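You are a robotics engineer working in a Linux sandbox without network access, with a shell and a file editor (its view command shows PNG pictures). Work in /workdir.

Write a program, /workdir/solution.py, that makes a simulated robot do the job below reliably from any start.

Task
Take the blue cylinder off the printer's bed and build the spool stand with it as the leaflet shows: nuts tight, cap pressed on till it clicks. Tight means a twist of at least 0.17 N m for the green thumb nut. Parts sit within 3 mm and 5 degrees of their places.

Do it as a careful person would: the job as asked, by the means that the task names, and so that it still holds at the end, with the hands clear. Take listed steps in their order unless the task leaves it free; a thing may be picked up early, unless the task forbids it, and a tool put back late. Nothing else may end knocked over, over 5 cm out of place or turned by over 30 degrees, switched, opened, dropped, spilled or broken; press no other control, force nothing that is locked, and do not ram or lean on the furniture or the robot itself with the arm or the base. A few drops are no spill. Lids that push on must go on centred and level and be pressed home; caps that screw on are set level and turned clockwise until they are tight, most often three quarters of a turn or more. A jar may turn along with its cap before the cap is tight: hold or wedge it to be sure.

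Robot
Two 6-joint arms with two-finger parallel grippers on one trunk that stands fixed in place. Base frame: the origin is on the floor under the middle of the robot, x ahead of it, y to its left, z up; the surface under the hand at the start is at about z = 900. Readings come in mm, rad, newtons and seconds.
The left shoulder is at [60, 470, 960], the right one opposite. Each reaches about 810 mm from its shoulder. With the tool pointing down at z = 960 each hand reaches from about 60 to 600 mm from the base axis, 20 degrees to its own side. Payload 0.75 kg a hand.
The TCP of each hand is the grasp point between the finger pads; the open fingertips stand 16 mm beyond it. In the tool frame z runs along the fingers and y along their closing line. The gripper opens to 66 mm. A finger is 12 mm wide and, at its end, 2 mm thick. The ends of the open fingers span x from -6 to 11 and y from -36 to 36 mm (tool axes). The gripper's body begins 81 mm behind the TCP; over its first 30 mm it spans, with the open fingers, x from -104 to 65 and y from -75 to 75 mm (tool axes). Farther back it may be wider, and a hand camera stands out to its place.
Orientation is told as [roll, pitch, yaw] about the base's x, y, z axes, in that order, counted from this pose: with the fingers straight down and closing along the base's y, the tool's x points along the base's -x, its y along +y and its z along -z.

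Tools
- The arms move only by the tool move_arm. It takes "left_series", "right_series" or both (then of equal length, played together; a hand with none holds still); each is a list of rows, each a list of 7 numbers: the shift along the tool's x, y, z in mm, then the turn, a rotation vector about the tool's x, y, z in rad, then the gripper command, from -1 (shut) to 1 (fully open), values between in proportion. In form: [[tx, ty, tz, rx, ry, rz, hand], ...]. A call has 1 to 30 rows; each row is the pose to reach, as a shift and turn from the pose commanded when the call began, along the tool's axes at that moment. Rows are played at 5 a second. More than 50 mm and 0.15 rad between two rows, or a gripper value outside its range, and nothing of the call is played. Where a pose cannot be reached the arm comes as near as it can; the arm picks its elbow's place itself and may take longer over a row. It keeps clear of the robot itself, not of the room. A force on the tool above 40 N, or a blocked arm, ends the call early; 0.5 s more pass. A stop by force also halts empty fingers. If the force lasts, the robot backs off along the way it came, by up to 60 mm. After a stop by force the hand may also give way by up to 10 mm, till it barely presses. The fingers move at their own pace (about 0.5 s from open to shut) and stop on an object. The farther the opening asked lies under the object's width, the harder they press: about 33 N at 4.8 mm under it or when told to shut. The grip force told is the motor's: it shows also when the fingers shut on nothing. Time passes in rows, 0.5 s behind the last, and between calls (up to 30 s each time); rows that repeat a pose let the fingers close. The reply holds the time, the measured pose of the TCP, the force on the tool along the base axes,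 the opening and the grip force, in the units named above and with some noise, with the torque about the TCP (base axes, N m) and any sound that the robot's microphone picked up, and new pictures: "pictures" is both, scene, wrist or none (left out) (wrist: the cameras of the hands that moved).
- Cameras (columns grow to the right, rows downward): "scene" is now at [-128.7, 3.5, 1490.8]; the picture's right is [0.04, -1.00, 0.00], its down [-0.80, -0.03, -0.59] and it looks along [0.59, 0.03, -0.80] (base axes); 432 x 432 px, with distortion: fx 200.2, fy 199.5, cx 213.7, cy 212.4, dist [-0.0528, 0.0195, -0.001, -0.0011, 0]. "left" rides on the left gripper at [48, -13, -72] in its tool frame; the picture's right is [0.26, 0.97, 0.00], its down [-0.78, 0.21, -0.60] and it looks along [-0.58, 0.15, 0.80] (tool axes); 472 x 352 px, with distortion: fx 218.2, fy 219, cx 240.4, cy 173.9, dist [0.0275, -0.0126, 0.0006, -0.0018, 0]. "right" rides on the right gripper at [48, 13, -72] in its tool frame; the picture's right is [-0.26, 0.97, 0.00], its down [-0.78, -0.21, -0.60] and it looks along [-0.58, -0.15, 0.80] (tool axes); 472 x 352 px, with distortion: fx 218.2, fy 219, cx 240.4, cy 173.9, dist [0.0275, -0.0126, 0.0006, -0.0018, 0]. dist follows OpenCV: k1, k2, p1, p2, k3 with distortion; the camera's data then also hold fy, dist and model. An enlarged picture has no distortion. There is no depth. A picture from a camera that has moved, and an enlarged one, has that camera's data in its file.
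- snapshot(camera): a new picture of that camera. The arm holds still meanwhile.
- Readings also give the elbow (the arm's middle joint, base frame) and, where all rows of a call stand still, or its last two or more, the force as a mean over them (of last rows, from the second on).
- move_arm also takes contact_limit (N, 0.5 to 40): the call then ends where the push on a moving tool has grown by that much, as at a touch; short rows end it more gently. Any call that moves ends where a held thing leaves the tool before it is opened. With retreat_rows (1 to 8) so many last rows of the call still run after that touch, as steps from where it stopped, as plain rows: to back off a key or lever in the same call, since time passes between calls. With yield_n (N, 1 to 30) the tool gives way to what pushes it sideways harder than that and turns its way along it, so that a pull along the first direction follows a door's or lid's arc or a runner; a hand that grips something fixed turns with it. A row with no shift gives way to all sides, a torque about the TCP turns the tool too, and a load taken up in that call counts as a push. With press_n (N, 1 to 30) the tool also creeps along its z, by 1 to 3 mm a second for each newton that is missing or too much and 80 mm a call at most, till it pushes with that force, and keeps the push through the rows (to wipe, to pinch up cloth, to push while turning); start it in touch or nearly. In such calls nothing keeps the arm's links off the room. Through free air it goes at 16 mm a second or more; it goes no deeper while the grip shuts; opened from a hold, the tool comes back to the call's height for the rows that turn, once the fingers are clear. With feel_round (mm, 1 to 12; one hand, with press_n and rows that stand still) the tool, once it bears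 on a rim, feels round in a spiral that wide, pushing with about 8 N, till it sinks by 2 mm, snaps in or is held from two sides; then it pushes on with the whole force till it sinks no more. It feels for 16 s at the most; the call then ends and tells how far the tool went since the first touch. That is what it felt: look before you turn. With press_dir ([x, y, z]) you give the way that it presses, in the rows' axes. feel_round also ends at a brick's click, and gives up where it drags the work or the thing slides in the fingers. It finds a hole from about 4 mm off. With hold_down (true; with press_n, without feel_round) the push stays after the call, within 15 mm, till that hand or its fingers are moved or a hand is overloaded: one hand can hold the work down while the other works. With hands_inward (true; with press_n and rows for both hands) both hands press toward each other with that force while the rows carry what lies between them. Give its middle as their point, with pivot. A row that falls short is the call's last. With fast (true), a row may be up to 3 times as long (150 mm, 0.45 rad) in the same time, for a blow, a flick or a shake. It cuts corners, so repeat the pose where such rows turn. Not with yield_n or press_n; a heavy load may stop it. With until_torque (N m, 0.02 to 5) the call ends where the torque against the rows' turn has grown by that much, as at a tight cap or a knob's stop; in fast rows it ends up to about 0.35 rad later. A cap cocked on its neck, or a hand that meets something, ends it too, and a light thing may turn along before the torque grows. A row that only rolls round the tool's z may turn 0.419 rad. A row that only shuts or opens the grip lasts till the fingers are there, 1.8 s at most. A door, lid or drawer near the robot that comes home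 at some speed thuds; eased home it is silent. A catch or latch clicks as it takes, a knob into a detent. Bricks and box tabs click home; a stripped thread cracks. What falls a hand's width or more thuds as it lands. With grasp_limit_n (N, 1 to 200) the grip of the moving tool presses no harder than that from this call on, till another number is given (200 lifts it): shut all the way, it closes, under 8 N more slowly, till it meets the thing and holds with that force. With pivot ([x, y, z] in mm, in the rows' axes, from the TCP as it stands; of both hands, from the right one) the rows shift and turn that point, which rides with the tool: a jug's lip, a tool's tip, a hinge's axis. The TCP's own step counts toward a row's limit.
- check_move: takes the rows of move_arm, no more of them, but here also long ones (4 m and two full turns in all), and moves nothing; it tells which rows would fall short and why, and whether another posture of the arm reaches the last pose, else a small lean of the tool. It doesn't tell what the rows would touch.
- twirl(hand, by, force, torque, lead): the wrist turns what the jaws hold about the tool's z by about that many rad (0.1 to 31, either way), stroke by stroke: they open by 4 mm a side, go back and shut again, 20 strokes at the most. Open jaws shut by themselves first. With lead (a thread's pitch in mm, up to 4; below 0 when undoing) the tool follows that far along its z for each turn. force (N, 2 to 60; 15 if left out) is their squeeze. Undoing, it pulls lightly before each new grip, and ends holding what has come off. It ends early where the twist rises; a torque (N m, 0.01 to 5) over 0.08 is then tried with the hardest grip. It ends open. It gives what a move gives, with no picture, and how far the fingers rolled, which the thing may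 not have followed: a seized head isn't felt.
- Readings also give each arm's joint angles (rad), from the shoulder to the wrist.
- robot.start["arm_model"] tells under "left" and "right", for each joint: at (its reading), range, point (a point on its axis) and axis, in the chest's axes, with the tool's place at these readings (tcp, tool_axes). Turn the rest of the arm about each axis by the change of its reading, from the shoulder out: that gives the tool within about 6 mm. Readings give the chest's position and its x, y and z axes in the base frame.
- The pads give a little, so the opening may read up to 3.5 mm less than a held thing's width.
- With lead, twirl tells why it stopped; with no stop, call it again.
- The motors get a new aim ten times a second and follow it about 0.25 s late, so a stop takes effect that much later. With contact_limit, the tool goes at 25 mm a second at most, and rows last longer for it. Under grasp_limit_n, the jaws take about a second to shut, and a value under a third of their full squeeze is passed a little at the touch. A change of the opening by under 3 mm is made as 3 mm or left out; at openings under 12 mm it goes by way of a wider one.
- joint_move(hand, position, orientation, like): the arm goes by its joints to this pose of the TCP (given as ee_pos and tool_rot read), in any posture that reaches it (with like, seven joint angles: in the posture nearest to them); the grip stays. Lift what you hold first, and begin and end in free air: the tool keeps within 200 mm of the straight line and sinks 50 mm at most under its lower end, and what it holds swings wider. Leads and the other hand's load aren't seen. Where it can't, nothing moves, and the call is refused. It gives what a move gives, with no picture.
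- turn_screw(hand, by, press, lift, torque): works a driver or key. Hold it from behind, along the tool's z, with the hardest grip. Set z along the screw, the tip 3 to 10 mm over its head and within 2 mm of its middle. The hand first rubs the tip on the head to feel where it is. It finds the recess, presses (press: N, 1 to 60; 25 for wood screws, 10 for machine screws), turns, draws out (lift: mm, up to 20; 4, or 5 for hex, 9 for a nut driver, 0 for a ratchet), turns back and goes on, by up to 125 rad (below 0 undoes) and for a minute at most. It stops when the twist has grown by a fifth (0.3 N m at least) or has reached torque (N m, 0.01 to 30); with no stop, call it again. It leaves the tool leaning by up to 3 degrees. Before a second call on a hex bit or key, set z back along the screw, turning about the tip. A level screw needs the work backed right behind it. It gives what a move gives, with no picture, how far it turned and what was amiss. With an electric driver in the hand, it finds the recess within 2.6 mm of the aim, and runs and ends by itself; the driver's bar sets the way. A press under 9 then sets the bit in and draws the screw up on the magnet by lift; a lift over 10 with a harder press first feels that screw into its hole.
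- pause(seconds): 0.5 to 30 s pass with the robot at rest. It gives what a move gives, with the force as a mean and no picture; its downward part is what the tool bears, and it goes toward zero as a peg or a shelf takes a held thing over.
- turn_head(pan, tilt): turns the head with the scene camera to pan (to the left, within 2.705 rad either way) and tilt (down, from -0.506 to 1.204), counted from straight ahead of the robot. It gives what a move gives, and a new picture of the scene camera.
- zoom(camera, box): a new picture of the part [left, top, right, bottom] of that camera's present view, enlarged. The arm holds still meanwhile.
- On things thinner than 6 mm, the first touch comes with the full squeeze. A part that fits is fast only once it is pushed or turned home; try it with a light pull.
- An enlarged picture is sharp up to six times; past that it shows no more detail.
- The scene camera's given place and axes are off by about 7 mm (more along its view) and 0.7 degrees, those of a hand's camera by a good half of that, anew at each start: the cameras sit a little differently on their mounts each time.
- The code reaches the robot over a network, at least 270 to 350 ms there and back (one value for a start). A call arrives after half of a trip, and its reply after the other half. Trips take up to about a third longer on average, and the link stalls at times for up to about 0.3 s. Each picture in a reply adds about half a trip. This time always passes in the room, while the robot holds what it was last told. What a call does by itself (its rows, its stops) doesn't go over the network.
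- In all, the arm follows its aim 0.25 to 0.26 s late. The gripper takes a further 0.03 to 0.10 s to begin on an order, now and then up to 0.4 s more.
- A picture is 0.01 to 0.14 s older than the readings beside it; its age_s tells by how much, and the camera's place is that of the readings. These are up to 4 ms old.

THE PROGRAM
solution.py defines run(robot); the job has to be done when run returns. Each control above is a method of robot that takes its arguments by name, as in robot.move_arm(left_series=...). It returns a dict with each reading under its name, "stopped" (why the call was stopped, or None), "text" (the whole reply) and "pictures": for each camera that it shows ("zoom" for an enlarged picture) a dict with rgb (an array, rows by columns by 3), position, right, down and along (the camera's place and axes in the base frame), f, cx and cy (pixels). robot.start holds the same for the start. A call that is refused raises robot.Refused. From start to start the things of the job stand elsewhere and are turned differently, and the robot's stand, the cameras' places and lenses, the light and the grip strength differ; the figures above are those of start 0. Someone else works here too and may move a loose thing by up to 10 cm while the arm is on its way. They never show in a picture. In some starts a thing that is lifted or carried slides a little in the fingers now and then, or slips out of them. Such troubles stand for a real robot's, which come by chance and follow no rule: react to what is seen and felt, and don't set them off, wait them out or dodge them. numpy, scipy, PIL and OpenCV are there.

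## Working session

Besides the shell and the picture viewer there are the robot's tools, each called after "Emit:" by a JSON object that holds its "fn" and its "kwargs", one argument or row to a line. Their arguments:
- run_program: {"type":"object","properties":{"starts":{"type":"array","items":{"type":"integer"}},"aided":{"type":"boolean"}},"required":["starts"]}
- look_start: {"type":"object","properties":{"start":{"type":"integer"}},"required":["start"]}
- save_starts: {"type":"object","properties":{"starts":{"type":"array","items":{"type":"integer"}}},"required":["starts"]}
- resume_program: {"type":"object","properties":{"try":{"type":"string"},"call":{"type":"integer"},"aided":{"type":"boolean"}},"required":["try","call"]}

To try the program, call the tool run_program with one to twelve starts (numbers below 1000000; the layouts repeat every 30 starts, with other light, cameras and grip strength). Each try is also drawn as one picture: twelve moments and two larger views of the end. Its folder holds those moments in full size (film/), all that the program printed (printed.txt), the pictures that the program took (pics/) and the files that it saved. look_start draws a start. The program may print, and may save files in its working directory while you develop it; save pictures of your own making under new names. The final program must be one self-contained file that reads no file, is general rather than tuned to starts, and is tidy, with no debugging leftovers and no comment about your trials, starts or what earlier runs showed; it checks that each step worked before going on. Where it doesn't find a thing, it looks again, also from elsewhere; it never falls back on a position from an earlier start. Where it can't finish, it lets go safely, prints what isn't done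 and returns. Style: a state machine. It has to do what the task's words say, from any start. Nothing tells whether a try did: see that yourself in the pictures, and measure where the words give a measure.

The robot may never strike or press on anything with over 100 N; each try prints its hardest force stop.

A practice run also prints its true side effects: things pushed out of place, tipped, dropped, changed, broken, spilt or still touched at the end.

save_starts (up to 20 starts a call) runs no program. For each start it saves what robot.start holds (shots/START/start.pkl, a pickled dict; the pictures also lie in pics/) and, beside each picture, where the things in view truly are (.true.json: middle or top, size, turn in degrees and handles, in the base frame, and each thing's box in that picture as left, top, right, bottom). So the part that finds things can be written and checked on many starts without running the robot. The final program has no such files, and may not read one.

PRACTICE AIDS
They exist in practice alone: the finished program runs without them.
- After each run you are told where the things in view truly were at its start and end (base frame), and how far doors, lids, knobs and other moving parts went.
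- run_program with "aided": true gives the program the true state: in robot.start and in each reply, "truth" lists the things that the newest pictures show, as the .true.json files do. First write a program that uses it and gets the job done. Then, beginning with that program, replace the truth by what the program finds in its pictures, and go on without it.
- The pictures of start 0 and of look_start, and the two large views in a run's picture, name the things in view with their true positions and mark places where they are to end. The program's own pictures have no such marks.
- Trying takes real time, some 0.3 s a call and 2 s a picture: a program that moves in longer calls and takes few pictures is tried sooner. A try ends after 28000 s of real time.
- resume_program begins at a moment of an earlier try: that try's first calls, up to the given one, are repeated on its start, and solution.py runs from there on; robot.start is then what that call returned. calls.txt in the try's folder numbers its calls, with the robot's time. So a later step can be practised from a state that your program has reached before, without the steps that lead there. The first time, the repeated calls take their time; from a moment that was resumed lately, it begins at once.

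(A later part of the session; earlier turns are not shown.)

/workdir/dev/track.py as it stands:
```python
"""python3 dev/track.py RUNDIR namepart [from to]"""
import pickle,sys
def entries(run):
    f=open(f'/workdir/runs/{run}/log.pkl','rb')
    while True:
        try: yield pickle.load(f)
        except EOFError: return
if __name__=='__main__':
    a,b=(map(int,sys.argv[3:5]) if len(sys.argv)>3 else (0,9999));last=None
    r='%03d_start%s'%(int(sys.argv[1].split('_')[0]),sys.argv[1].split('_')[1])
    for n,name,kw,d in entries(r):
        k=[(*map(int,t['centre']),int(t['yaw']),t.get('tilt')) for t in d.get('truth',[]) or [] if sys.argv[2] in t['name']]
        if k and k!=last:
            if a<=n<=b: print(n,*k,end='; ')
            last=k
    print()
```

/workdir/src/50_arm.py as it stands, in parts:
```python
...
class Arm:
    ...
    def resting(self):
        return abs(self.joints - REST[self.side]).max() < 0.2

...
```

```bash
cd /workdir; sed -n 70,100p dev/tail.py | cut -c1-400; cat dev/resume.py dev/st.py dev/rep.py | cut -c1-400; python3 dev/nutyaw.py 020_start5 020_start8 020_start9 020_start10 020_start13 020_start14 020_start4 020_start15 2>&1 | cut -c1-250 | tail -40
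```

```text
    setattr(Job,name,new)
for _n in 'survey choose search calibrate take bring fit check steady spin tighten press inspect set_aside recover finish right'.split():
    if hasattr(Job,_n): _state(_n)
def nuts(): return [(t['centre'][2],t['yaw']) for t in LOG.truth if 'stand base' in t['name'] or 'nut' in t['name'] and length(t['centre']-JOB.belief.place(JOB.step.part))<30]
wrap(Job,'see_nut',lambda s,r:T(f'  gap {r[0]:.2f} {np.degrees(r[1]):.1f}',nuts()))
wrap(Job,'twist',lambda s,r:T(f'  twist {r:.2f}'))
wrap(Job,'lower',lambda s,r:T(f'  lowered {r:.1f} of {s.step.lands}'))
BLOB=None;T0=time.time()
def run(robot):
    global LOG,JOB
    LOG=Log(robot);t0=time.process_time()
    try:
        if BLOB:
            import base64,zlib
            d=pickle.loads(zlib.decompress(base64.b64decode(BLOB)));LOG.n=d['n']
            LOG.start=dict(d['reply'],pictures={k:dict(p,rgb=np.zeros((432,432,3) if k=='scene' else (352,472,3),np.uint8)) for k,p in d['lenses'].items()})
            JOB=j=Job(LOG);vars(j.belief).update(d['belief']);vars(j).update(d['plain']);j.rig.clicked=bool(d['heard'])
            for s,v in zip(j.steps,d['steps']): vars(s).update({k:v[k] for k in('part','placed','done')})
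            for k,v in d['arms'].items(): vars(j.arms[k]).update(v)
            j.step,j.arm,j.plan,j.uncalibrated=j.steps[d['step']],j.arms[d['arm']],d['plan'] and Plan(**d['plan']),[j.arms[k] for k in d['unc']]
            j.survey=getattr(j,d['state'])
        else: JOB=Job(LOG)
        JOB.run()
    except Exception:
        print(traceback.format_exc()[-700:]);T(traceback.format_exc())
    T('zero',{k:(v*1000).round() for k,v in JOB.belief.zero.items()})
    print('calls',LOG.n,'cpu',round(time.process_time()-t0),'real',round(time.time()-T0))
"""python3 dev/resume.py RUN call -> builds solution.py that resumes at the last state entered at that call"""
import os;os.chdir('/workdir/dev')
from rep import *
import base64,zlib
d=[kw for n,name,kw,_ in load(rundir(sys.argv[1])) if name=='state' and n==int(sys.argv[2])][int(sys.argv[3]) if len(sys.argv)>3 else 0]
open('/tmp/blob.py','w').write('BLOB="'+base64.b64encode(zlib.compress(pickle.dumps(d))).decode()+'"\n')
print(d['state'],d['steps'][d['step']]['words']);os.system('/workdir/build.sh dev/tail.py /tmp/blob.py')
from rep import *
class FakeRobot:
    class Refused(Exception): pass
def job_at(run,n,k=0):
    d=[kw for m,name,kw,_ in load(rundir(run)) if name=='state' and m==n][k]
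    r=FakeRobot();r.start=dict(d['reply'],pictures={k:dict(p,rgb=np.zeros((432,432,3) if k=='scene' else (352,472,3),np.uint8)) for k,p in d['lenses'].items()})
    j=Job(r);vars(j.belief).update(d['belief']);vars(j).update(d['plain'])
    for s,v in zip(j.steps,d['steps']): vars(s).update({k:v[k] for k in('part','placed','done')})
    for k,v in d['arms'].items(): vars(j.arms[k]).update(v)
    j.step,j.arm,j.plan,j.uncalibrated=j.steps[d['step']],j.arms[d['arm']],d['plan'] and Plan(**d['plan']),[j.arms[k] for k in d['unc']]
    return j
"""python3 rep.py RUN call[:name,name] ... -> /tmp/m.png ; prior in magenta, fit in cyan"""
from core import *
def rundir(r): return r if r.startswith('/') else glob.glob(f'/workdir/runs/{int(r.split("_")[0]):03d}_start'+(r.split('_')[1] if '_' in r else '*'))[0]
def views(run):
    out={};p=None
    for n,name,kw,d in load(rundir(run)):
        if name=='zoom': p=d['pictures']['zoom']
        if name=='view': out[n]=(p,kw)
    return out
def restore(p,kw):
    b=Belief();b.__dict__.update(pickle.loads(pickle.dumps(kw['belief'])));b.spread=b.spread.astype(float)
    return b,View(kw['camera'],pic(p),kw['balls'],kw['wedges'])
def dots(im,v,b,n,pose,col,sc):
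    o=Outline(v,shape_of(n),pose,b.others_in(v,n,b.place(n)))
    for x,y in ((o.pixels+.5)*sc-.5).round().astype(int): im[y:y+1+(sc>1),x:x+1+(sc>1)]=col
if __name__=='__main__':
    import os
    sc=float(os.environ.get('SC',1.3));V=views(sys.argv[1]);ims=[]
    for a in sys.argv[2:]:
        n,*names=a.split(':');b,v=restore(*V[int(n)])
        im=cv2.resize(v.rgb[...,::-1],None,fx=sc,fy=sc,interpolation=cv2.INTER_CUBIC)
        for m in (names[0].replace('_',' ').split(',') if names else []):
            dots(im,v,b,m,b.relative(m,v.camera)[0],(255,0,255),sc)
            f=b.match(v,m);dots(im,v,b,m,f.pose,(255,255,0),sc)
            print(n,m,b.accept(v,m,f),round(f.quality,2),round(f.share,2),round(f.contrast,1),b.place(m))
        cv2.putText(im,n,(2,14),0,.5,(0,255,255));ims.append(im)
    mont(ims,'/tmp/m.png',min(len(ims),int(os.environ.get('COLS',2))))
020_start5 grip 28.8
   -1 offset -16.0 -6.0 first steps [127, 1, 123, 127, 131] tot 2199.0 1670(0.01) 1727(0.05) 1784(0.06) 1784(-0.00) 1839(0.07) 1885(0.02) 1941(0.03) 1994(0.05) 2048(0.06) 2102(0.02) 2154(0.05) 2185(0.05) 2195(0.14) 2198(0.24) 2198(0.20) 2199(0.24)
   1 offset -28.0 1.0 first steps [130, 1, 125, -1, 128] tot 2190.0 1801(0.08) 1854(0.10) 1907(0.11) 1960(0.12) 2011(0.08) 2063(0.11) 2118(0.09) 2170(0.16) 2189(0.20) 2190(0.20) 2190(0.48)
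020_start8 grip 23.7
   -1 offset -33.0 -5.0 first steps [140, 130, 141, 1, 138] tot 2187.0 2069(0.05) 2122(0.07) 2167(0.14) 2186(0.36) 2187(0.33) 2187(0.28)
   1 offset -36.0 -11.0 first steps [111, 117, 121, 1, 120] tot 2183.0 1852(0.07) 1910(0.10) 1964(0.11) 2013(0.13) 2065(0.15) 2119(0.15) 2163(0.07) 2182(0.26) 2183(0.21) 2183(0.25)
020_start9 grip 33.7
   -1 offset -20.0 7.0 first steps [140, 1, 140, 132, 145] tot 2193.0 2087(0.01) 2140(0.04) 2183(0.32) 2191(0.06) 2193(0.06) 2194(0.07)
   1 offset -25.0 3.0 first steps [113, 110, 112, 117, 1] tot 2193.0 2027(0.07) 2079(0.09) 2132(0.09) 2182(0.29) 2192(0.41) 2193(0.36) 2193(0.35)
020_start10 grip 30.7
   1 offset -29.0 -1.0 first steps [120, 120, 121, 119, 120] tot 2192.0 1920(0.08) 1972(0.08) 2025(0.09) 2078(0.10) 2130(0.12) 2179(0.30) 2188(0.20) 2190(0.13) 2191(0.12) 2191(0.21) 2192(0.22)
   -1 offset -29.0 2.0 first steps [120, 1, 120, 121, 121] tot 2192.0 1699(0.03) 1752(0.06) 1808(0.07) 1864(0.04) 1917(0.06) 1969(0.06) 2023(0.06) 2076(0.02) 2131(0.06) 2177(0.13) 2192(0.34)
020_start13 grip 33.6
   1 offset -27.0 4.0 first steps [121, 1, 120, 1, 121] tot 2193.0 1815(0.04) 1867(0.10) 1921(0.09) 1975(0.09) 2027(0.04) 2078(0.14) 2133(0.05) 2184(0.31) 2191(0.36) 2192(0.32) 2192(0.37)
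   -1 offset -15.0 -9.0 first steps [141, 1, 137, 136, 140] tot 2193.0 1930(-0.00) 1981(0.05) 2037(0.06) 2091(0.02) 2144(0.06) 2186(0.38) 2192(0.16) 2192(0.07) 2193(0.10)
020_start14 grip 32.7
   1 offset -16.0 -4.0 first steps [137, 1, 140, 1, 139] tot 2199.0 1932(0.06) 1986(0.08) 2040(0.09) 2092(0.12) 2144(0.03) 2198(0.52) 2199(0.49) 2200(0.44)
   -1 offset -23.0 5.0 first steps [123, 1, 120, 121, 120] tot 2196.0 1927(0.13) 1979(0.10) 2032(0.11) 2085(0.14) 2137(0.15) 2185(0.41) 2195(0.26) 2195(0.31) 2196(0.26)
020_start4 grip 33.7
   1 offset -65.0 -10.0 first steps [125, 1, 125, 122, 1] tot 2195.0 1936(0.08) 1988(0.13) 2042(0.05) 2095(0.11) 2150(0.14) 2190(0.42) 2194(0.33) 2194(0.28) 2195(0.29)
   -1 offset -28.0 -4.0 first steps [137, 139, 136, 141, 1] tot 2196.0 2074(0.03) 2128(0.05) 2180(0.28) 2195(0.29) 2196(0.29)
020_start15 grip 33.8
   -1 offset -24.0 -7.0 first steps [110, 113, 1, 112, 111] tot 2197.0 1906(-0.06) 1961(0.03) 2015(-0.00) 2067(0.02) 2120(0.02) 2172(0.09) 2196(0.30) 2196(0.30) 2197(0.33)
   1 offset -62.0 -10.0 first steps [121, 120, 121, 120, 121] tot 2197.0 1937(0.08) 1990(0.15) 2044(0.10) 2098(0.13) 2150(0.08) 2193(0.50) 2196(0.40) 2196(0.38) 2197(0.41)
```

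```bash
cd /workdir && cat dev/nutyaw.py; python3 dev/nutyaw.py 019_start0 019_start3 019_start12 019_start21 019_start1 019_start7 2>&1 | cut -c1-330 | tail -40; grep -h "grip . 0 ->" runs/0{19,20}_start*/trace.txt | awk '{print $NF}' | sort -n | uniq -c | awk '{printf "%s ",$2}'
```

```text
import pickle,sys,numpy as np,re
def entries(run):
    f=open(f'/workdir/runs/{run}/log.pkl','rb')
    while True:
        try: yield pickle.load(f)
        except EOFError: return
for run in sys.argv[1:]:
    tw={int(l.split()[0]):float(l.split()[3]) for l in open(f'/workdir/runs/{run}/trace.txt') if len(l.split())>3 and l.split()[2]=='twist'}
    tr={};state=None;gf=0;base=None
    for n,name,kw,d in entries(run):
        if name=='state': state=kw['state'];continue
        gf=max(gf,d.get('left_gripper_force',0),d.get('right_gripper_force',0))
        for t in d.get('truth',[]) or []:
            if t['name']=='spool stand base': base=t
        for t in d.get('truth',[]) or []:
            if 'nut' in t['name'] and 950<t['centre'][2]<961 and state in('check','steady','spin','tighten','recover') and base:
                dx=np.array(t['centre'][:2])-base['centre'][:2]
                k=int(np.sign(dx@[np.cos(np.radians(base['yaw'])),np.sin(np.radians(base['yaw']))]))
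                y=t['yaw']-base['yaw']
                if k not in tr: tr[k]=dict(last=y,tot=0,seq=[],first=y,lo=-1e9,hi=1e9,all=[])
                e=tr[k];dy=(e['last']-y+60)%360-60;e['tot']+=dy;e['last']=y
                z=t['centre'][2];e['lo']=max(e['lo'],(z-.5-959.5)*360+e['tot']);e['hi']=min(e['hi'],(z+.5-959.5)*360+e['tot'] if e['tot']>60 else 1e9)
                if dy: e['all'].append(int(dy))
                if n in tw and name=='move_arm' and k==list(tr)[-1]: e['seq'].append(f"{e['tot']:.0f}({tw[n]:.2f})")
    print(run,'grip',gf)
    for k,e in tr.items(): print('  ',k,'offset',e['lo'],e['hi'],'first steps',e['all'][:5],'tot',e['tot'],' '.join(e['seq']))
019_start0 grip 33.8
   1 offset -45.0 1.0 first steps [157, 156, 152, 153, 153] tot 2203.0 1858(0.18) 1909(0.15) 1957(0.16) 2010(0.19) 2063(0.18) 2115(0.14) 2161(0.25) 2188(0.44) 2195(0.23) 2200(0.35) 2203(0.41) 2203(0.45)
   -1 offset -22.0 -12.0 first steps [128, 128, 129, 1, 130] tot 2196.0 1937(0.01) 1989(0.04) 2042(0.04) 2094(0.02) 2148(0.00) 2186(0.15) 2195(0.26) 2196(0.26)
019_start3 grip 33.8
   1 offset -33.0 5.0 first steps [108, 1, 100, 108, 97] tot 2213.0 1858(0.01) 1913(0.03) 1968(0.01) 2022(0.05) 2073(0.05) 2127(0.02) 2179(0.19) 2208(0.21) 2214(0.35)
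   -1 offset -25.0 -1.0 first steps [131, 1, 126, 127, 130] tot 2200.0 1930(0.08) 1980(0.11) 2032(0.11) 2084(0.12) 2134(0.09) 2185(0.35) 2195(0.19) 2196(0.19) 2196(0.21) 2197(0.22) 2197(0.23) 2197(0.22) 2198(0.23) 2198(0.23) 2198(0.24) 2199(0.21) 2199(0.26) 2199(0.08) 2199(0.23) 2199(0.27) 2200(0.31)
019_start12 grip 20.8
   -1 offset -38.0 4.0 first steps [129, 123, 125, 125, 132] tot 2198.0 1752(0.02) 1804(0.07) 1856(0.06) 1910(0.09) 1966(0.09) 2018(0.12) 2066(0.10) 2121(0.06) 2171(0.13) 2187(0.04) 2194(0.10) 2196(0.12) 2196(0.10) 2197(0.15) 2197(0.14) 2198(0.16) 2199(0.12) 2199(0.06) 2199(0.23) 2199(0.17) 2199(0.27) 2199(0.28)
   1 offset -17.0 -10.0 first steps [53, 1, 51, 50, 50] tot 2221.0 1874(0.25) 1919(0.17) 1974(0.14) 2026(0.20) 2070(0.18) 2123(0.21) 2170(0.25) 2210(0.37) 2214(0.36) 2219(0.31) 2219(0.19) 2220(0.25) 2220(0.19) 2221(0.21) 2221(0.24) 2222(0.19) 2222(0.31) 2222(0.11) 2222(0.30) 2222(0.28) 2222(0.38)
019_start21 grip 33.7
   -1 offset -24.0 8.0 first steps [114, 110, 112, 114, 115] tot 2192.0 1922(0.06) 1974(0.08) 2024(0.05) 2075(0.10) 2128(0.10) 2172(0.10) 2191(0.34) 2191(0.34) 2192(0.30)
   1 offset -14.0 -1.0 first steps [95, 97, 1, 95, 1] tot 2239.0 1734(0.04) 1786(0.09) 1837(0.04) 1892(0.08) 1944(0.09) 1999(0.06) 2049(0.07) 2102(0.07) 2159(0.11) 2191(0.38) 2207(0.11) 2208(0.14) 2208(0.16) 2209(0.17) 2209(0.14) 2210(0.22) 2210(0.21) 2210(-0.02) 2211(0.28) 2218(0.16) 2240(0.27)
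019_start1 grip 33.8
   -1 offset -30.0 -4.0 first steps [135, 139, 1, 135, 142] tot 2193.0 1796(0.05) 1848(0.03) 1903(0.06) 1957(0.01) 2010(0.07) 2060(0.05) 2114(0.05) 2168(0.16) 2193(0.27) 2193(0.30)
   1 offset -17.0 9.0 first steps [112, 117, 1, 113, 112] tot 2197.0 2030(0.04) 2085(0.07) 2136(0.07) 2182(0.30) 2197(0.28) 2197(0.28)
019_start7 grip 33.6
   -1 offset -21.0 9.0 first steps [113, 110, 116, 117, 1] tot 2193.0 2034(0.04) 2085(0.05) 2138(0.07) 2184(0.20) 2192(0.30) 2194(0.34)
   1 offset -18.0 15.0 first steps [102, 111, 102, 106, 1] tot 2196.0 1877(0.01) 1930(0.06) 1986(0.06) 2038(0.08) 2089(0.08) 2141(0.09) 2189(0.28) 2195(0.40) 2196(0.48)
19.4 19.5 19.9 20.0 20.2 20.4 22.5 22.9 23.0 23.2 23.4 27.4 27.7 27.9 28.2 28.3 28.7 28.9 29.2 29.7 29.9 30.0 30.1 31.8 31.9 32.0 32.3 32.4 32.5 32.6 32.7 32.8 32.9 33.0 33.1 33.2 33.3 33.4 33.5 33.6 33.7 
```

```bash
cd /workdir && awk '/STATE fit cap/{f=1} f' runs/020_start4/trace.txt | grep -v "see . \(base\|clamp\|nut\|bearing\|cyl\)" | cut -c1-200 | head -50; echo; awk '/STATE fit cap/{f=1} f' runs/021_start4/trace.txt | grep -v "see . \(base\|clamp\|nut\|bearing\|cyl\)" | cut -c1-200 | head -40
```

```text
 328  749.4 STATE fit cap pressed on  real1672
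 330  749.4   see l cap ok q1.00 s0.81 c49 e[ 2.7 -5.8 -0.4] tilt1/1
 330  749.4   see s cap NO q0.56 s0.22 c31 e[ 2.7 -5.8 -0.4] tilt1/1
 330  749.4   see l platter ok q0.73 s0.39 c15 e[ 2.1 -4.7 -0.1] tilt0/0
 330  749.4   see s platter ok q0.73 s0.80 c13 e[ 2.  -4.8 -0.1] tilt0/0
 331  752.3   go l [ 408.3   79.7 1074.3] miss[ 0.  -1.4 -0.5] dq[-2  2 -1  1 -4 -2] F[2 0 4] Tz-0.02 o40.0
 332  753.7   go l [ 408.3   79.7 1074.2] miss[ 0.2 -0.6 -0.5] dq[ 0  1  2 -1 -5  0] F[ 7 -8  1] Tz0.02 o40.0
 333  755.7   go l [ 408.3   79.7 1062.2] miss[ 0.  -0.5 -0.5] dq[ 0 -1  4 -1 -7  1] F[ 6 -7  5] Tz0.01 o40.0
 334  757.3   go l [ 408.4   79.6 1054.7] miss[ 0.9 -0.4  0.6] dq[ 0  1 -1  3 -4 -7] F[ 3 -4  9] Tz-0.01 o40.0
 334  757.3   lowered 136.1 of 137.5
 335  759.6    TEXT heard: snap
 335  759.6   grip l 53.0 -> 52.9 0.1
 336  761.8   go l [ 391.5   98.5 1097.5] miss[ 0.2  0.3 -0.6] dq[-1  1  0  4  0 -1] F[ 2  0 -6] Tz0.01 o52.9
 336  761.8 STATE check cap pressed on  real1697
 338  761.8   see s platter ok q0.67 s0.73 c13 e[ 2.  -5.5 -0.1] tilt0/0
 338  761.8   see l platter ok q0.85 s0.49 c14 e[ 2.1 -5.5 -0.1] tilt0/0
 338  761.8   see s cap ok q1.00 s0.71 c25 e[ 3.4 -5.1 -1.4] tilt0/0
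 338  761.8   see l cap ok q1.00 s1.00 c31 e[ 2.9 -5.5 -0.9] tilt1/0
 338  761.8 STATE press cap pressed on  real1701
 339  765.2   go l [ 409.7   79.  1109.1] miss[ 0.2  0.6 -0.2] dq[ 2 -2  4 -1 -2 -1] F[-11  11  -8] Tz-0.02 o65.9
 340  765.2   see l platter ok q0.64 s0.30 c15 e[ 2.1 -5.4 -0.2] tilt0/0
 340  765.2   see l cap ok q1.00 s1.00 c27 e[ 3.1 -5.6 -1.1] tilt1/0
 341  768.0   go l [ 410.    78.6 1080.2] miss[0.5 0.5 0.4] dq[ 2 -2  3 -2 -4  4] F[ 11 -13   6] Tz-0.02 o0.0
 342  770.2   go l [ 410.    78.6 1073.1] miss[-0.8  1.5  2. ] dq[ 1 -4 -1  0  7  3] F[ 8 -8 12] Tz-0.01 o0.0
 343  772.4   go l [ 410.    78.6 1073.1] miss[-1.2  2.   1.7] dq[ 0 -8  5  2  3  1] F[ 5 -4 21] Tz-0.04 o0.0
 344  773.4   go l [ 410.    78.6 1073.1] miss[-1.4  2.9  2. ] dq[ 0 -8  4  4  9 -6] F[-4  6 13] Tz-0.02 o0.0
 345  775.4   go l [ 410.    78.6 1109.1] miss[ 0.1  0.1 -1.4] dq[ 0  3 -1  2  3 -1] F[-10  12  -9] Tz-0.06 o0.0
 346  777.8   grip l 66.0 -> 65.9 0.1
 346  777.8 STATE inspect cap pressed on left cap cost0.8 lean0.40 h17 hd0 sw0.00 real1722
 347  782.7   go l [ -74.1  176.9 1092.5] miss[-0.2 -3.2 -0.7] dq[ 3 10 -8  1 -1  2] F[-2 -6  4] Tz-0.03 o65.9
 349  783.7   see s platter ok q0.64 s0.74 c14 e[ 3.  -5.2 -0.1] tilt0/0
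 349  783.7   see s cap ok q1.00 s1.00 c25 e[ 4.1 -4.9 -2.3] tilt0/0
 349  783.7 STATE choose cap pressed on  real1730
 349  783.7 STATE finish cap pressed on  real1730
 349  783.7 zero {'left': array([-11.,   7.,  -8.,  -6., -29., -13.]), 'right': array([ -7.,  -0.,   1., -14.,  18., -17.])}

 328  749.4 STATE fit cap pressed on  real1876
 330  749.4   see l cap ok q1.00 s0.81 c55 e[ 2.6 -5.8 -0.4] tilt1/1
 330  749.4   see s cap ok q0.61 s0.22 c30 e[ 2.7 -5.6 -0.3] tilt1/1
 330  749.4   see l platter ok q0.77 s0.39 c15 e[ 2.2 -4.6 -0.1] tilt0/0
 330  749.4   see s platter ok q0.75 s0.80 c13 e[ 2.1 -4.8 -0.1] tilt0/0
 331  752.7   go l [ 408.2   79.6 1074. ] miss[-0.3 -1.2 -1.2] dq[-3  3  0  4 -2 -3] F[ 2 -1  5] Tz-0.03 o40.0
 332  754.1   go l [ 408.2   79.5 1074. ] miss[-0.9 -0.2 -2. ] dq[-1  3  1 -1  4  0] F[ 2 -3 -3] Tz0.04 o40.0
 333  755.3   go l [ 408.2   79.5 1074. ] miss[-0.1 -0.5  0.7] dq[ 0 -1  0 -1 -3 -2] F[ 0 -1 -5] Tz-0.04 o40.0
 334  758.1   go l [ 408.3   79.5 1062. ] miss[ 0.1 -0.2  0.3] dq[-1  0  0  2 -2 -1] F[ 1 -2  5] Tz0.02 o40.0
 335  759.3   go l [ 408.3   79.5 1054.5] miss[ 0.7 -0.7  1.1] dq[ 0  1 -4  2 -1 -1] F[ 2 -2  7] Tz0.01 o40.0
 335  759.3   lowered 136.6 of 137.5
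 336  761.5   grip l 53.0 -> 52.9 0.1
 337  763.8   go l [ 391.2   98.2 1097.8] miss[-0.8  0.6  1. ] dq[ 0 -6  5  0 -3 -2] F[ 1  0 -7] Tz-0.02 o52.9
 337  763.8 STATE check cap pressed on  real1913
 339  763.8   see s platter ok q0.65 s0.74 c11 e[ 2.3 -4.8 -0.1] tilt0/0
 339  763.8   see l platter ok q0.86 s0.49 c12 e[ 2.2 -4.8 -0.1] tilt0/0
 339  763.8   see s cap ok q1.00 s0.71 c24 e[ 3.7 -5.2 -2. ] tilt0/0
 339  763.8   see l cap ok q0.99 s1.00 c28 e[ 2.6 -5.5 -1. ] tilt1/0
 339  763.8 STATE press cap pressed on  real1917
 340  767.3   go l [ 409.3   78.7 1109. ] miss[ 0.8 -0.1  0. ] dq[ 2  1 -1 -3 -2  2] F[-12  11  -9] Tz0.06 o65.9
 341  767.3   see l platter ok q0.68 s0.29 c10 e[ 2.5 -4.9 -0.1] tilt0/0
 341  767.3   see l cap ok q1.00 s1.00 c23 e[ 2.8 -5.8 -1.1] tilt1/0
 342  770.1   go l [ 409.7   78.3 1080.1] miss[ 0.9 -0.5 -0.9] dq[ 0  1  2  1 -6 -1] F[ 12 -13   6] Tz-0.04 o0.0
 343  771.7   go l [ 409.7   78.3 1073.1] miss[-0.9  1.3  2.2] dq[-1 -7  4  3  1  0] F[ 8 -6  5] Tz0.01 o0.0
 344  773.9    TEXT heard: snap
 344  773.9   go l [ 409.7   78.3 1073.1] miss[-0.6  1.3  0.9] dq[ 0 -3  1  2  5 -3] F[-6  7  7] Tz0.04 o0.0
 345  775.3   go l [ 409.7   78.3 1073. ] miss[-0.8  1.6  0.7] dq[ 1 -3  1  1  7  2] F[  9 -10  29] Tz0.05 o0.0
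 346  777.3   go l [ 409.7   78.3 1109.1] miss[ 0.3  0.  -1.6] dq[ 1  2  3 -1 -1  2] F[-10  11  -8] Tz0.02 o0.0
 347  779.7   grip l 66.0 -> 65.9 0.0
 348  779.7   see l platter NO q0.59 s0.33 c15 e[ 3.4 -6.9 -0.1] tilt0/0
 348  779.7   see l cap ok q1.00 s1.00 c27 e[ 2.5 -5.2 -0.6] tilt0/0
 349  782.6   go l [ 409.4   79.  1078.6] miss[ 0.3 -0.2 -0.2] dq[ 0  2 -2 -1  1  2] F[ 12 -11   6] Tz-0.02 o0.0
 350  784.8   go l [ 409.4   79.  1071.6] miss[-2.5  4.   2.7] dq[  0 -11   5   4  15  -7] F[ 12 -11  16] Tz0.0 o0.0
 351  787.2   go l [ 409.4   79.  1071.6] miss[-2.6  4.2  2.9] dq[ 0 -8  0  5 22 -3] F[-7  7 14] Tz0.02 o0.0
 352  789.1    TEXT stopped in row 5 (left hand): the force on the tool passed its limit at 40 N (the readings are from after the stop)
 352  789.1 STATE recover cap pressed on  real1977
 353  790.5   grip l 10.0 -> 10.1 0.1
 354  792.5   go l [ 394.1   97.5 1121.2] miss[ 1.1 -0.3 -3.6] dq[ 1  8 -1  0  2  0] F[ 0  0 -6] Tz0.0 o10.1
 355  797.4   go l [ -74.1  176.9 1092.5] miss[ 0.1 -3.5 -1.3] dq[10 12 -8 -9 -1  6] F[-3 -6  2] Tz0.02 o10.1
 357  799.6   go r [ 264.5 -660.5 1116.7] miss[-0.3 -0.   0.3] dq[-1 -1  0  0  1  2] F[-1  0  3] Tz0.03 o0.0
```

```bash
cd /workdir
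awk '/STATE fit cap/{f=1} f' runs/020_start10/trace.txt | grep -v "see . \(base\|clamp\|nut\|bearing\|cyl\|platter\)" | cut -c1-190 | head -48; python3 dev/track.py 20_10 cap 2>&1 | tail -22 | cut -c1-160
```

```text
 355  809.8 STATE fit cap pressed on  real1851
 357  809.8   see r cap ok q1.00 s0.90 c24 e[-2.5 -0.1 -0.6] tilt1/1
 357  809.8   see s cap NO q0.00 s0.00 c0 e[-2.5 -0.1 -0.6] tilt1/1
 358  813.2   go r [ 434.2   20.  1074. ] miss[-1.7 -0.7 -2. ] dq[ 1 -2  6  2  4  0] F[10 12  4] Tz0.03 o41.0
 359  814.7   go r [ 434.2   20.1 1074.1] miss[ 0.2  0.5 -2.4] dq[-1  3  2  3 -3 -3] F[-10 -11  -4] Tz0.03 o41.0
 360  817.0   go r [ 434.3   20.1 1062.1] miss[0.2 0.3 0.2] dq[ 1  0 -1 -2 -1  0] F[10 14  6] Tz0.01 o41.0
 361  818.2   go r [ 434.3   20.1 1054.6] miss[-0.5 -0.6  1.9] dq[ 0 -1 -7 -1 11 -1] F[10 14  3] Tz-0.03 o41.0
 361  818.2   lowered 137.4 of 137.5
 362  819.7   grip r 54.0 -> 53.9 0.0
 363  821.6   go r [ 414.8   -6.3 1092.7] miss[-0.7 -0.4 -1. ] dq[ 0 -3  8  1 -4 -1] F[6 8 1] Tz0.04 o53.9
 363  821.6 STATE check cap pressed on  real1874
 365  821.6   see s cap ok q0.91 s0.69 c21 e[-1.9 -1.4 -1.1] tilt0/0
 365  821.6   see r cap ok q0.97 s1.00 c23 e[-2.4 -1.2 -0.6] tilt1/0
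 365  821.6 STATE press cap pressed on  real1877
 366  829.9   go r [ 264.5 -660.5 1116.7] miss[ 1.7 -1.7  0.5] dq[ 0  7 -8  0 -1  2] F[ 3 -2  2] Tz-0.05 o53.9
 368  836.0   go l [ 432.6   28.9 1108.4] miss[-2.2  0.9  2.1] dq[-3 -5 -2  4 10  1] F[-7  7 -6] Tz-0.01 o65.4
 369  836.0   see l cap ok q0.99 s1.00 c25 e[-2.  -1.4 -0.8] tilt1/0
 370  839.3   go l [ 433.1   28.5 1078.5] miss[ 0.5 -0.1 -2.5] dq[  1   1   8  -2 -10   0] F[-2  1  4] Tz0.04 o0.0
 371  840.7   go l [ 433.    28.6 1071.7] miss[-2.3  2.4  4. ] dq[ -1 -10   1   1  13  -3] F[ 10 -11  10] Tz0.0 o0.0
 372  843.4   go l [ 433.    28.6 1071.7] miss[-3.4  3.3  3.2] dq[ -1 -13   6  -1  15  -3] F[-2  2 13] Tz0.03 o0.0
 373  845.0   go l [ 433.    28.6 1071.7] miss[-4.1  4.1  3. ] dq[  0 -12   2  -2  27  -2] F[-4  4 15] Tz-0.01 o0.0
 374  846.7   go l [ 433.    28.6 1071.7] miss[-4.7  4.6  2.7] dq[ -1 -13   1  -1  32  -1] F[ 2 -2 24] Tz0.0 o0.0
 375  848.4   go l [ 433.    28.6 1071.7] miss[-5.9  5.7  2.6] dq[ -1 -13  -2  -1  45   0] F[-1  1 23] Tz0.03 o0.0
 376  850.2    TEXT stopped in row 5 (left hand): the force on the tool passed its limit at 41 N (the readings are from after the stop)
 376  850.2 SETBACK the left arm: stopped in row 5 (left hand): the force on the tool passed its limit at 41 N (the readings are from after the stop); the commanded pose is now the measured 
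 376  850.2 STATE recover cap pressed on  real1923
 377  851.4   grip l 10.0 -> 9.9 0.0
 378  853.4   go l [ 406.5   58.7 1115. ] miss[ 0.6 -0.4 -4.3] dq[  0   2  10   1 -11   0] F[  9 -10   4] Tz-0.01 o9.9
 379  858.4   go l [ -74.1  176.9 1092.5] miss[ 0.3 -4.4 -1.9] dq[10 12 -6 -5 -6  5] F[-2 -8  5] Tz0.0 o9.9
 381  860.7   go r [ 264.5 -660.5 1116.7] miss[ 0.1 -0.4 -1.5] dq[-1  3  2  1 -1  3] F[ 5 -6  5] Tz0.06 o53.9
 382  861.8 STATE choose cap pressed on  real1939
 382  861.8 STATE check cap pressed on  real1939
 383  861.8   see s cap ok q0.88 s1.00 c26 e[-2.5 -0.5 -0.7] tilt1/0
 383  861.8   see s cap ok q0.96 s1.00 c26 e[-1.4 -1.  -1.6] tilt0/0
 383  861.8 STATE press cap pressed on  real1941
 384  868.1   go l [ 433.5   28.  1107.3] miss[-0.8  0.5  3.7] dq[ 0 -2 -8 -2 10 -1] F[-3  1  0] Tz-0.02 o65.4
 385  868.1   see l cap ok q1.00 s0.97 c25 e[-1.8 -1.3 -1.4] tilt0/0
 386  871.2   go l [ 432.9   27.4 1078.4] miss[ 0.   0.4 -2.1] dq[ 1  0  5  0 -3  4] F[ 3 -3  3] Tz0.01 o0.0
 387  873.1   go l [ 432.9   27.5 1071.4] miss[-1.3  1.7  4.1] dq[ 1 -7 -4 -3 13  4] F[ 8 -9 12] Tz-0.05 o0.0
 388  875.8    TEXT heard: snap
 388  875.8   go l [ 432.9   27.5 1071.4] miss[-1.8  2.5  3. ] dq[  1 -10   3  -1  10   2] F[ 8 -8 22] Tz-0.02 o0.0
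 389  877.2   go l [ 433.    27.5 1071.4] miss[-1.9  2.9  3. ] dq[  1 -10   2   0  14   2] F[ 5 -5 22] Tz-0.02 o0.0
 390  879.5   go l [ 433.    27.5 1107.4] miss[ 0.5 -0.  -0.7] dq[ 1  4 -5 -1  6  2] F[-10  11  -8] Tz0.02 o0.0
 391  882.0   grip l 66.0 -> 65.9 0.0
 391  882.0 STATE inspect cap pressed on left cap cost1.4 lean0.70 h15 hd0 sw0.00 real1974
 392  886.9   go l [ -74.1  176.9 1092.5] miss[ 0.5 -2.6 -0.4] dq[  5   1   0   0 -10   3] F[-3 -7  3] Tz-0.03 o65.9
 394  887.9   see s cap ok q0.99 s1.00 c26 e[-0.6 -1.4 -1.9] tilt0/0
 394  887.9 STATE choose cap pressed on  real1982
0 (297, 106, 910, 158, 0); 352 (295, 107, 911, 159, 0); 353 (296, 107, 947, 158, 1); 355 (436, 22, 1075, 144, 1); 356 (437, 22, 1075, 144, 1); 358 (437, 23, 106
```

```bash
cd /workdir && for r in 019_start0 019_start3 019_start12 019_start21 019_start1 019_start7 020_start5 020_start8 020_start9 020_start13 020_start14; do echo $r; awk '/STATE press cap/{c++} c==1' runs/$r/trace.txt | grep "go \|TEXT\|inspect" | cut -c13-150 | sed -n '2,11p' | awk '/inspect/{print;exit} {print}' | sed 's/  */ /g'; done
```

```text
019_start0
 go l [ 381.7 6.7 1079.7] miss[-0. 0.2 -0. ] dq[ 1 0 -1 -1 2 -2] F[ 11 -14 6] Tz-0.04 o0.0
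 go l [ 381.8 6.6 1072.7] miss[-1. 1.7 3.7] dq[ 1 -6 -3 -2 10 2] F[ 9 -13 10] Tz0.03 o0.0
 TEXT heard: snap
 go l [ 381.8 6.6 1072.7] miss[-2.4 3.7 2.3] dq[ 0 -12 8 2 11 3] F[ 0 0 14] Tz-0.02 o0.0
 go l [ 381.8 6.6 1072.7] miss[-2.5 4.1 2.3] dq[ 0 -11 5 2 16 -3] F[-4 7 13] Tz-0.04 o0.0
 go l [ 381.8 6.6 1072.7] miss[-3.1 4.7 2.4] dq[ 1 -10 1 -3 25 -1] F[ 0 1 20] Tz-0.03 o0.0
 go l [ 381.8 6.6 1072.7] miss[-3.6 5. 2.3] dq[ 0 -9 -1 -1 30 0] F[ 10 -12 34] Tz0.07 o0.0
 TEXT stops so far: 1, the hardest at 40 N | stopped in row 2 (left hand): the force on the tool passed its limit at 40 N (the readings 
 TEXT stops so far: 1, the hardest at 40 N
 TEXT stops so far: 1, the hardest at 40 N
019_start3
 go r [ 411.3 -114.1 1110.1] miss[-0.4 -2.5 4.7] dq[ -3 -11 2 1 1 -3] F[5 4 5] Tz0.02 o66.1
 go r [ 412. -113.6 1080.2] miss[-0. -0.4 1.2] dq[ 1 -6 6 -5 -6 3] F[13 13 8] Tz-0.04 o0.0
 go r [ 412. -113.7 1073.3] miss[-1.1 -0.6 1.9] dq[ 0 -1 -5 2 9 -2] F[2 2 6] Tz-0.03 o0.0
 TEXT heard: snap
 go r [ 412. -113.7 1073.3] miss[-0.7 -0.8 0.2] dq[ 0 -1 1 0 4 -1] F[ 4 6 24] Tz0.0 o0.0
 go r [ 412. -113.7 1072.5] miss[-0.9 -0.9 1. ] dq[ 0 -2 -1 0 7 -2] F[ 5 6 29] Tz0.05 o0.0
 TEXT stops so far: 1, the hardest at 40 N | stopped in row 3 (right hand): the force on the tool passed its limit at 40 N (the readings
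 TEXT stops so far: 1, the hardest at 40 N
 TEXT stops so far: 1, the hardest at 40 N
 go r [ 401.5 -124.1 1122.8] miss[ 0.9 1.4 -3.4] dq[ 0 6 2 2 -4 -2] F[-10 -12 -10] Tz0.02 o10.1
019_start12
 go r [ 419.2 -21.6 1107.7] miss[-1.8 -3.1 4.5] dq[ -1 -16 11 1 -1 1] F[-4 -7 -6] Tz0.0 o65.9
 go r [ 419.1 -20.7 1078.7] miss[ 0.3 -0.4 -0.1] dq[-2 -2 4 3 -5 -2] F[1 1 4] Tz0.01 o0.0
 TEXT heard: snap
 go r [ 419.1 -20.8 1071.8] miss[ 0.4 -0.2 3.8] dq[ 0 -3 -7 -5 5 -2] F[ 6 6 14] Tz-0.01 o0.0
 go r [ 419.1 -20.8 1071.8] miss[-0.8 -1.3 4.1] dq[ 0 -6 -5 -2 10 -3] F[ 5 6 19] Tz-0.04 o0.0
 go r [ 419.1 -20.8 1071.8] miss[-1.5 -2.5 4.3] dq[ 0 -9 -2 -1 14 -2] F[11 11 27] Tz0.06 o0.0
 go r [ 419.1 -20.8 1071.8] miss[-2.6 -3.3 4.5] dq[ -2 -11 -3 7 22 -5] F[13 14 32] Tz-0.01 o0.0
 TEXT stops so far: 1, the hardest at 43 N | stopped in row 2 (right hand): the force on the tool passed its limit at 43 N (the readings
 TEXT stops so far: 1, the hardest at 43 N
 TEXT stops so far: 1, the hardest at 43 N
019_start21
 go r [ 513.4 -15. 1077.3] miss[-0.1 0. 1.8] dq[-1 -2 -2 5 1 -9] F[14 14 4] Tz-0.01 o0.0
 go r [ 513.4 -15.2 1076.4] miss[ 0.8 0.1 -0.2] dq[ 0 2 -1 -5 -3 7] F[1 1 5] Tz0.0 o0.0
 go r [ 513.4 -15.2 1070.4] miss[-1.9 -2.9 5.4] dq[ 0 -15 6 -7 8 0] F[12 12 10] Tz0.04 o0.0
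 TEXT heard: snap
 go r [ 513.4 -15.2 1070.4] miss[-2.8 -3.5 4.1] dq[ 0 -15 7 -4 14 0] F[ -9 -10 10] Tz0.02 o0.0
 go r [ 513.4 -15.2 1070.4] miss[-4. -4.5 4.1] dq[ 0 -15 2 -2 31 0] F[ 6 5 27] Tz0.03 o0.0
 go r [ 513.4 -15.2 1070.4] miss[-6.6 -7.3 4. ] dq[ 0 -20 1 -5 57 2] F[ 3 2 32] Tz0.02 o0.0
 TEXT stops so far: 1, the hardest at 40 N | stopped in row 6 (right hand): the force on the tool passed its limit at 40 N (the readings
 TEXT stops so far: 1, the hardest at 40 N
 TEXT stops so far: 1, the hardest at 40 N
019_start1
 go l [ 424. 60.4 1079.5] miss[ 0.5 1.6 -0.2] dq[ 3 -3 5 -1 -2 6] F[ 11 -12 4] Tz0.01 o0.0
 go l [ 424. 60.2 1078.5] miss[-1.4 -1.1 0.8] dq[-3 -3 3 -1 -4 -1] F[-2 2 2] Tz-0.06 o0.0
 go l [ 424. 60.2 1078.5] miss[-0.2 -0.4 0.4] dq[-1 -2 3 0 -5 0] F[-2 0 2] Tz0.0 o0.0
 TEXT heard: snap
 go l [ 424. 60.2 1072.5] miss[-0.6 0.6 1.9] dq[ 0 -7 6 -2 -5 1] F[ 6 -7 19] Tz0.04 o0.0
 go l [ 424. 60.2 1072.5] miss[-1.7 1.8 2.2] dq[ 0 -7 3 -2 7 1] F[-3 2 10] Tz0.0 o0.0
 go l [ 424. 60.2 1072.5] miss[-1.8 2.4 2.3] dq[ 0 -7 1 0 12 0] F[ 0 1 18] Tz0.03 o0.0
 go l [ 424. 60.1 1072.5] miss[-2. 3.2 2. ] dq[ 1 -7 1 1 16 0] F[ 9 -10 33] Tz-0.01 o0.0
 TEXT stops so far: 1, the hardest at 44 N | stopped in row 4 (left hand): the force on the tool passed its limit at 44 N (the readings 
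 TEXT stops so far: 1, the hardest at 44 N
019_start7
 go l [ 463.9 21. 1078.6] miss[-0.2 0.5 -0.9] dq[-1 0 3 5 1 -8] F[ 13 -13 6] Tz-0.02 o0.0
 go l [ 463.9 21. 1071.8] miss[-1.6 1. 3.2] dq[-1 -7 0 0 7 1] F[ 11 -12 9] Tz0.03 o0.0
 TEXT heard: snap
 go l [ 463.9 21. 1071.8] miss[-2.1 2.4 2.1] dq[ 0 -9 5 0 10 0] F[ 2 -3 15] Tz0.02 o0.0
 go l [ 463.9 21. 1071.8] miss[-2.4 2.9 2. ] dq[ 0 -10 6 2 11 -1] F[ 8 -8 25] Tz0.0 o0.0
 go l [ 463.9 21. 1071.8] miss[-3.7 4.6 2.2] dq[ 1 -10 0 0 31 6] F[ 3 -3 24] Tz-0.01 o0.0
 TEXT stops so far: 1, the hardest at 44 N | stopped in row 6 (left hand): the force on the tool passed its limit at 44 N (the readings 
 TEXT stops so far: 1, the hardest at 44 N
 TEXT stops so far: 1, the hardest at 44 N
 go l [ 438.3 50.4 1113.7] miss[ 1.2 -0.6 -4.4] dq[ 1 5 6 0 -8 2] F[ 10 -12 5] Tz0.03 o9.9
020_start5
 go r [ 414.1 -21.3 1078.8] miss[-0.5 -1.5 1.6] dq[-2 -6 4 4 1 0] F[11 14 6] Tz0.0 o0.0
 go r [ 414.1 -21.4 1078.1] miss[ 0.6 -0.5 1.7] dq[ 2 -3 1 -12 -3 4] F[ 0 -1 2] Tz0.04 o0.0
 TEXT heard: snap
 go r [ 414. -21.5 1072.1] miss[-0. -1.3 3.6] dq[-2 -4 -5 1 8 0] F[ 6 11 16] Tz-0.05 o0.0
 go r [ 414. -21.5 1072.1] miss[-0.5 -1.9 3.3] dq[-2 -6 -2 3 8 -1] F[ 5 6 20] Tz0.03 o0.0
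 go r [ 414. -21.5 1072.1] miss[-1.7 -2.8 3.6] dq[ -1 -11 4 1 8 -2] F[12 16 30] Tz0.01 o0.0
 go r [ 414. -21.5 1108.1] miss[ 0.4 -2.2 1.4] dq[-2 -7 6 -2 -1 -1] F[-10 -13 -10] Tz0.06 o0.0
STATE inspect cap pressed on right cap cost1.2 lean0.55 h16 hd0 sw0.00 real2030
020_start8
 go l [ 440. 70.7 1079.8] miss[-0. -0.3 0. ] dq[ 0 0 1 -1 -2 0] F[ 7 -8 3] Tz-0.02 o0.0
 go l [ 440. 70.8 1072.9] miss[-1.6 1.3 3.2] dq[-2 -8 1 5 6 -1] F[ 10 -10 10] Tz-0.02 o0.0
 TEXT heard: snap
 go l [ 440. 70.8 1072.9] miss[-2.2 2.4 1.9] dq[-1 -7 2 2 13 1] F[-5 5 9] Tz0.01 o0.0
 go l [ 440. 70.8 1072.9] miss[-2.2 2.5 1.8] dq[ 0 -6 -1 -1 17 1] F[-4 3 13] Tz0.06 o0.0
 go l [ 440.1 70.8 1108.9] miss[ 0.4 0.2 -0.5] dq[ 0 4 -5 3 6 -3] F[-10 12 -8] Tz-0.04 o0.0
STATE inspect cap pressed on left cap cost1.1 lean0.55 h16 hd0 sw0.00 real1765
020_start9
 go l [ 394.3 16.4 1079.5] miss[-0.6 0.4 0.7] dq[ 0 -1 -2 0 5 3] F[ 9 -14 5] Tz0.06 o0.0
 go l [ 394.4 16.4 1072.6] miss[-1.4 2.2 3.4] dq[ 0 -11 6 1 3 -3] F[ 7 -12 9] Tz0.03 o0.0
 TEXT heard: snap
 go l [ 394.4 16.4 1072.6] miss[-1.3 3.1 2.1] dq[ 1 -9 6 2 8 -2] F[-4 7 9] Tz0.0 o0.0
 go l [ 394.4 16.4 1072.6] miss[-1.9 3.9 2.2] dq[ 1 -8 1 2 18 1] F[ 3 -2 20] Tz0.1 o0.0
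 go l [ 394.4 16.4 1108.6] miss[-0.3 0.3 -0.9] dq[ 0 -3 7 1 -5 -3] F[-10 13 -7] Tz0.0 o0.0
STATE inspect cap pressed on left cap cost1.1 lean0.55 h16 hd0 sw0.00 real1686
020_start13
 go l [ 408.6 43.1 1079. ] miss[-1.1 1.3 1. ] dq[ 0 -5 4 1 3 1] F[ 9 -12 5] Tz-0.01 o0.0
 go l [ 408.6 43.2 1078.2] miss[-0.3 -0.2 1.7] dq[ 0 -5 4 -1 -7 0] F[ 1 -2 4] Tz0.03 o0.0
 TEXT heard: snap
 go l [ 408.6 43.2 1072.2] miss[ 0.7 -0.2 1.7] dq[ 1 2 -9 -2 6 1] F[ 4 -5 15] Tz0.01 o0.0
 go l [ 408.6 43.2 1072.2] miss[-1.4 2.4 1.9] dq[ 0 -8 5 2 6 0] F[ 10 -11 12] Tz-0.02 o0.0
 go l [ 408.6 43.2 1072.2] miss[-2. 3.3 2.1] dq[ 2 -8 2 -2 15 2] F[-3 4 11] Tz0.03 o0.0
 go l [ 408.6 43.2 1108.2] miss[ 0.4 0.3 -0.7] dq[ 1 1 0 -1 1 4] F[-9 12 -8] Tz-0.01 o0.0
STATE inspect cap pressed on left cap cost1.1 lean0.55 h16 hd0 sw0.00 real1854
020_start14
 go r [ 398.7 -47. 1079.5] miss[-0.6 0.1 0.1] dq[ 1 0 -1 1 3 1] F[10 12 4] Tz0.0 o0.0
 go r [ 398.7 -47.1 1072.5] miss[-1.4 -1.4 5.7] dq[ 0 -12 1 1 2 -4] F[3 7 7] Tz-0.03 o0.0
 TEXT heard: snap
 go r [ 398.6 -47.1 1072.5] miss[-2. -2.2 4.4] dq[ 0 -11 1 1 9 0] F[-2 -3 13] Tz0.05 o0.0
 go r [ 398.6 -47.1 1072.5] miss[-2.4 -2.1 4.2] dq[ 2 -10 0 -3 12 3] F[ 1 2 20] Tz0.05 o0.0
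 go r [ 398.6 -47.1 1108.5] miss[-0.4 -1.1 -1.2] dq[-1 -3 7 -1 -1 3] F[ -9 -10 -7] Tz0.0 o0.0
STATE inspect cap pressed on right cap cost1.1 lean0.55 h16 hd0 sw0.00 real1781
```

```bash
cd /workdir && python3 dev/track.py 20_4 cap 328 360 | cut -c1-900; python3 dev/track.py 20_4 cylinder 300 360 | cut -c1-600; python3 dev/track.py 20_10 cap 358 400 | cut -c1-1200;  python3 dev/track.py 20_10 cylinder 358 400 | cut -c1-700; python3 dev/track.py 20_10 "stand base" 358 400 | cut -c1-700; cat dev/track.py; tail -3 runs/020_start4/printed.txt
```

```text
328 (407, 86, 1084, -122, 1); 331 (407, 83, 1066, -122, 1); 333 (407, 83, 1054, -122, 1); 334 (408, 83, 1048, -122, 1); 335 (408, 83, 1048, -122, 0); 344 (407, 84, 1048, -122, 1); 345 (408, 83, 1048, -122, 0); 

358 (437, 23, 1064, 143, 0); 359 (439, 24, 1063, 143, 0); 360 (439, 24, 1054, 143, 0); 361 (438, 23, 1048, 143, 0); 362 (439, 25, 1048, 143, 0); 370 (440, 24, 1048, 143, 0); 371 (438, 26, 1048, 143, 5); 372 (438, 26, 1047, 143, 9); 373 (437, 27, 1048, 144, 11); 374 (437, 27, 1048, 144, 13); 375 (436, 28, 1048, 145, 16); 376 (437, 27, 1048, 146, 11); 377 (439, 25, 1048, 145, 4); 378 (439, 24, 1048, 144, 0); 387 (438, 25, 1047, 144, 4); 388 (438, 26, 1047, 144, 2); 389 (437, 26, 1047, 144, 2); 390 (439, 25, 1046, 144, 0); 
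360 (439, 24, 982, 153, 0); 361 (439, 24, 982, 154, 1); 362 (439, 24, 982, 154, 0); 370 (440, 24, 982, 154, 0); 371 (439, 25, 982, 154, 0); 372 (439, 25, 982, 154, 1); 373 (438, 25, 982, 153, 1); 377 (439, 24, 982, 153, 0); 388 (438, 25, 982, 153, 1); 390 (439, 25, 982, 153, 0); 

"""python3 dev/track.py RUNDIR namepart [from to]"""
import pickle,sys
def entries(run):
    f=open(f'/workdir/runs/{run}/log.pkl','rb')
    while True:
        try: yield pickle.load(f)
        except EOFError: return
if __name__=='__main__':
    a,b=(map(int,sys.argv[3:5]) if len(sys.argv)>3 else (0,9999));last=None
    r='%03d_start%s'%(int(sys.argv[1].split('_')[0]),sys.argv[1].split('_')[1])
    for n,name,kw,d in entries(r):
        k=[(*map(int,t['centre']),int(t['yaw']),t.get('tilt')) for t in d.get('truth',[]) or [] if sys.argv[2] in t['name']]
        if k and k!=last:
            if a<=n<=b: print(n,*k,end='; ')
            last=k
    print()
The spool stand is built.
calls 349 cpu 47 real 1730
```

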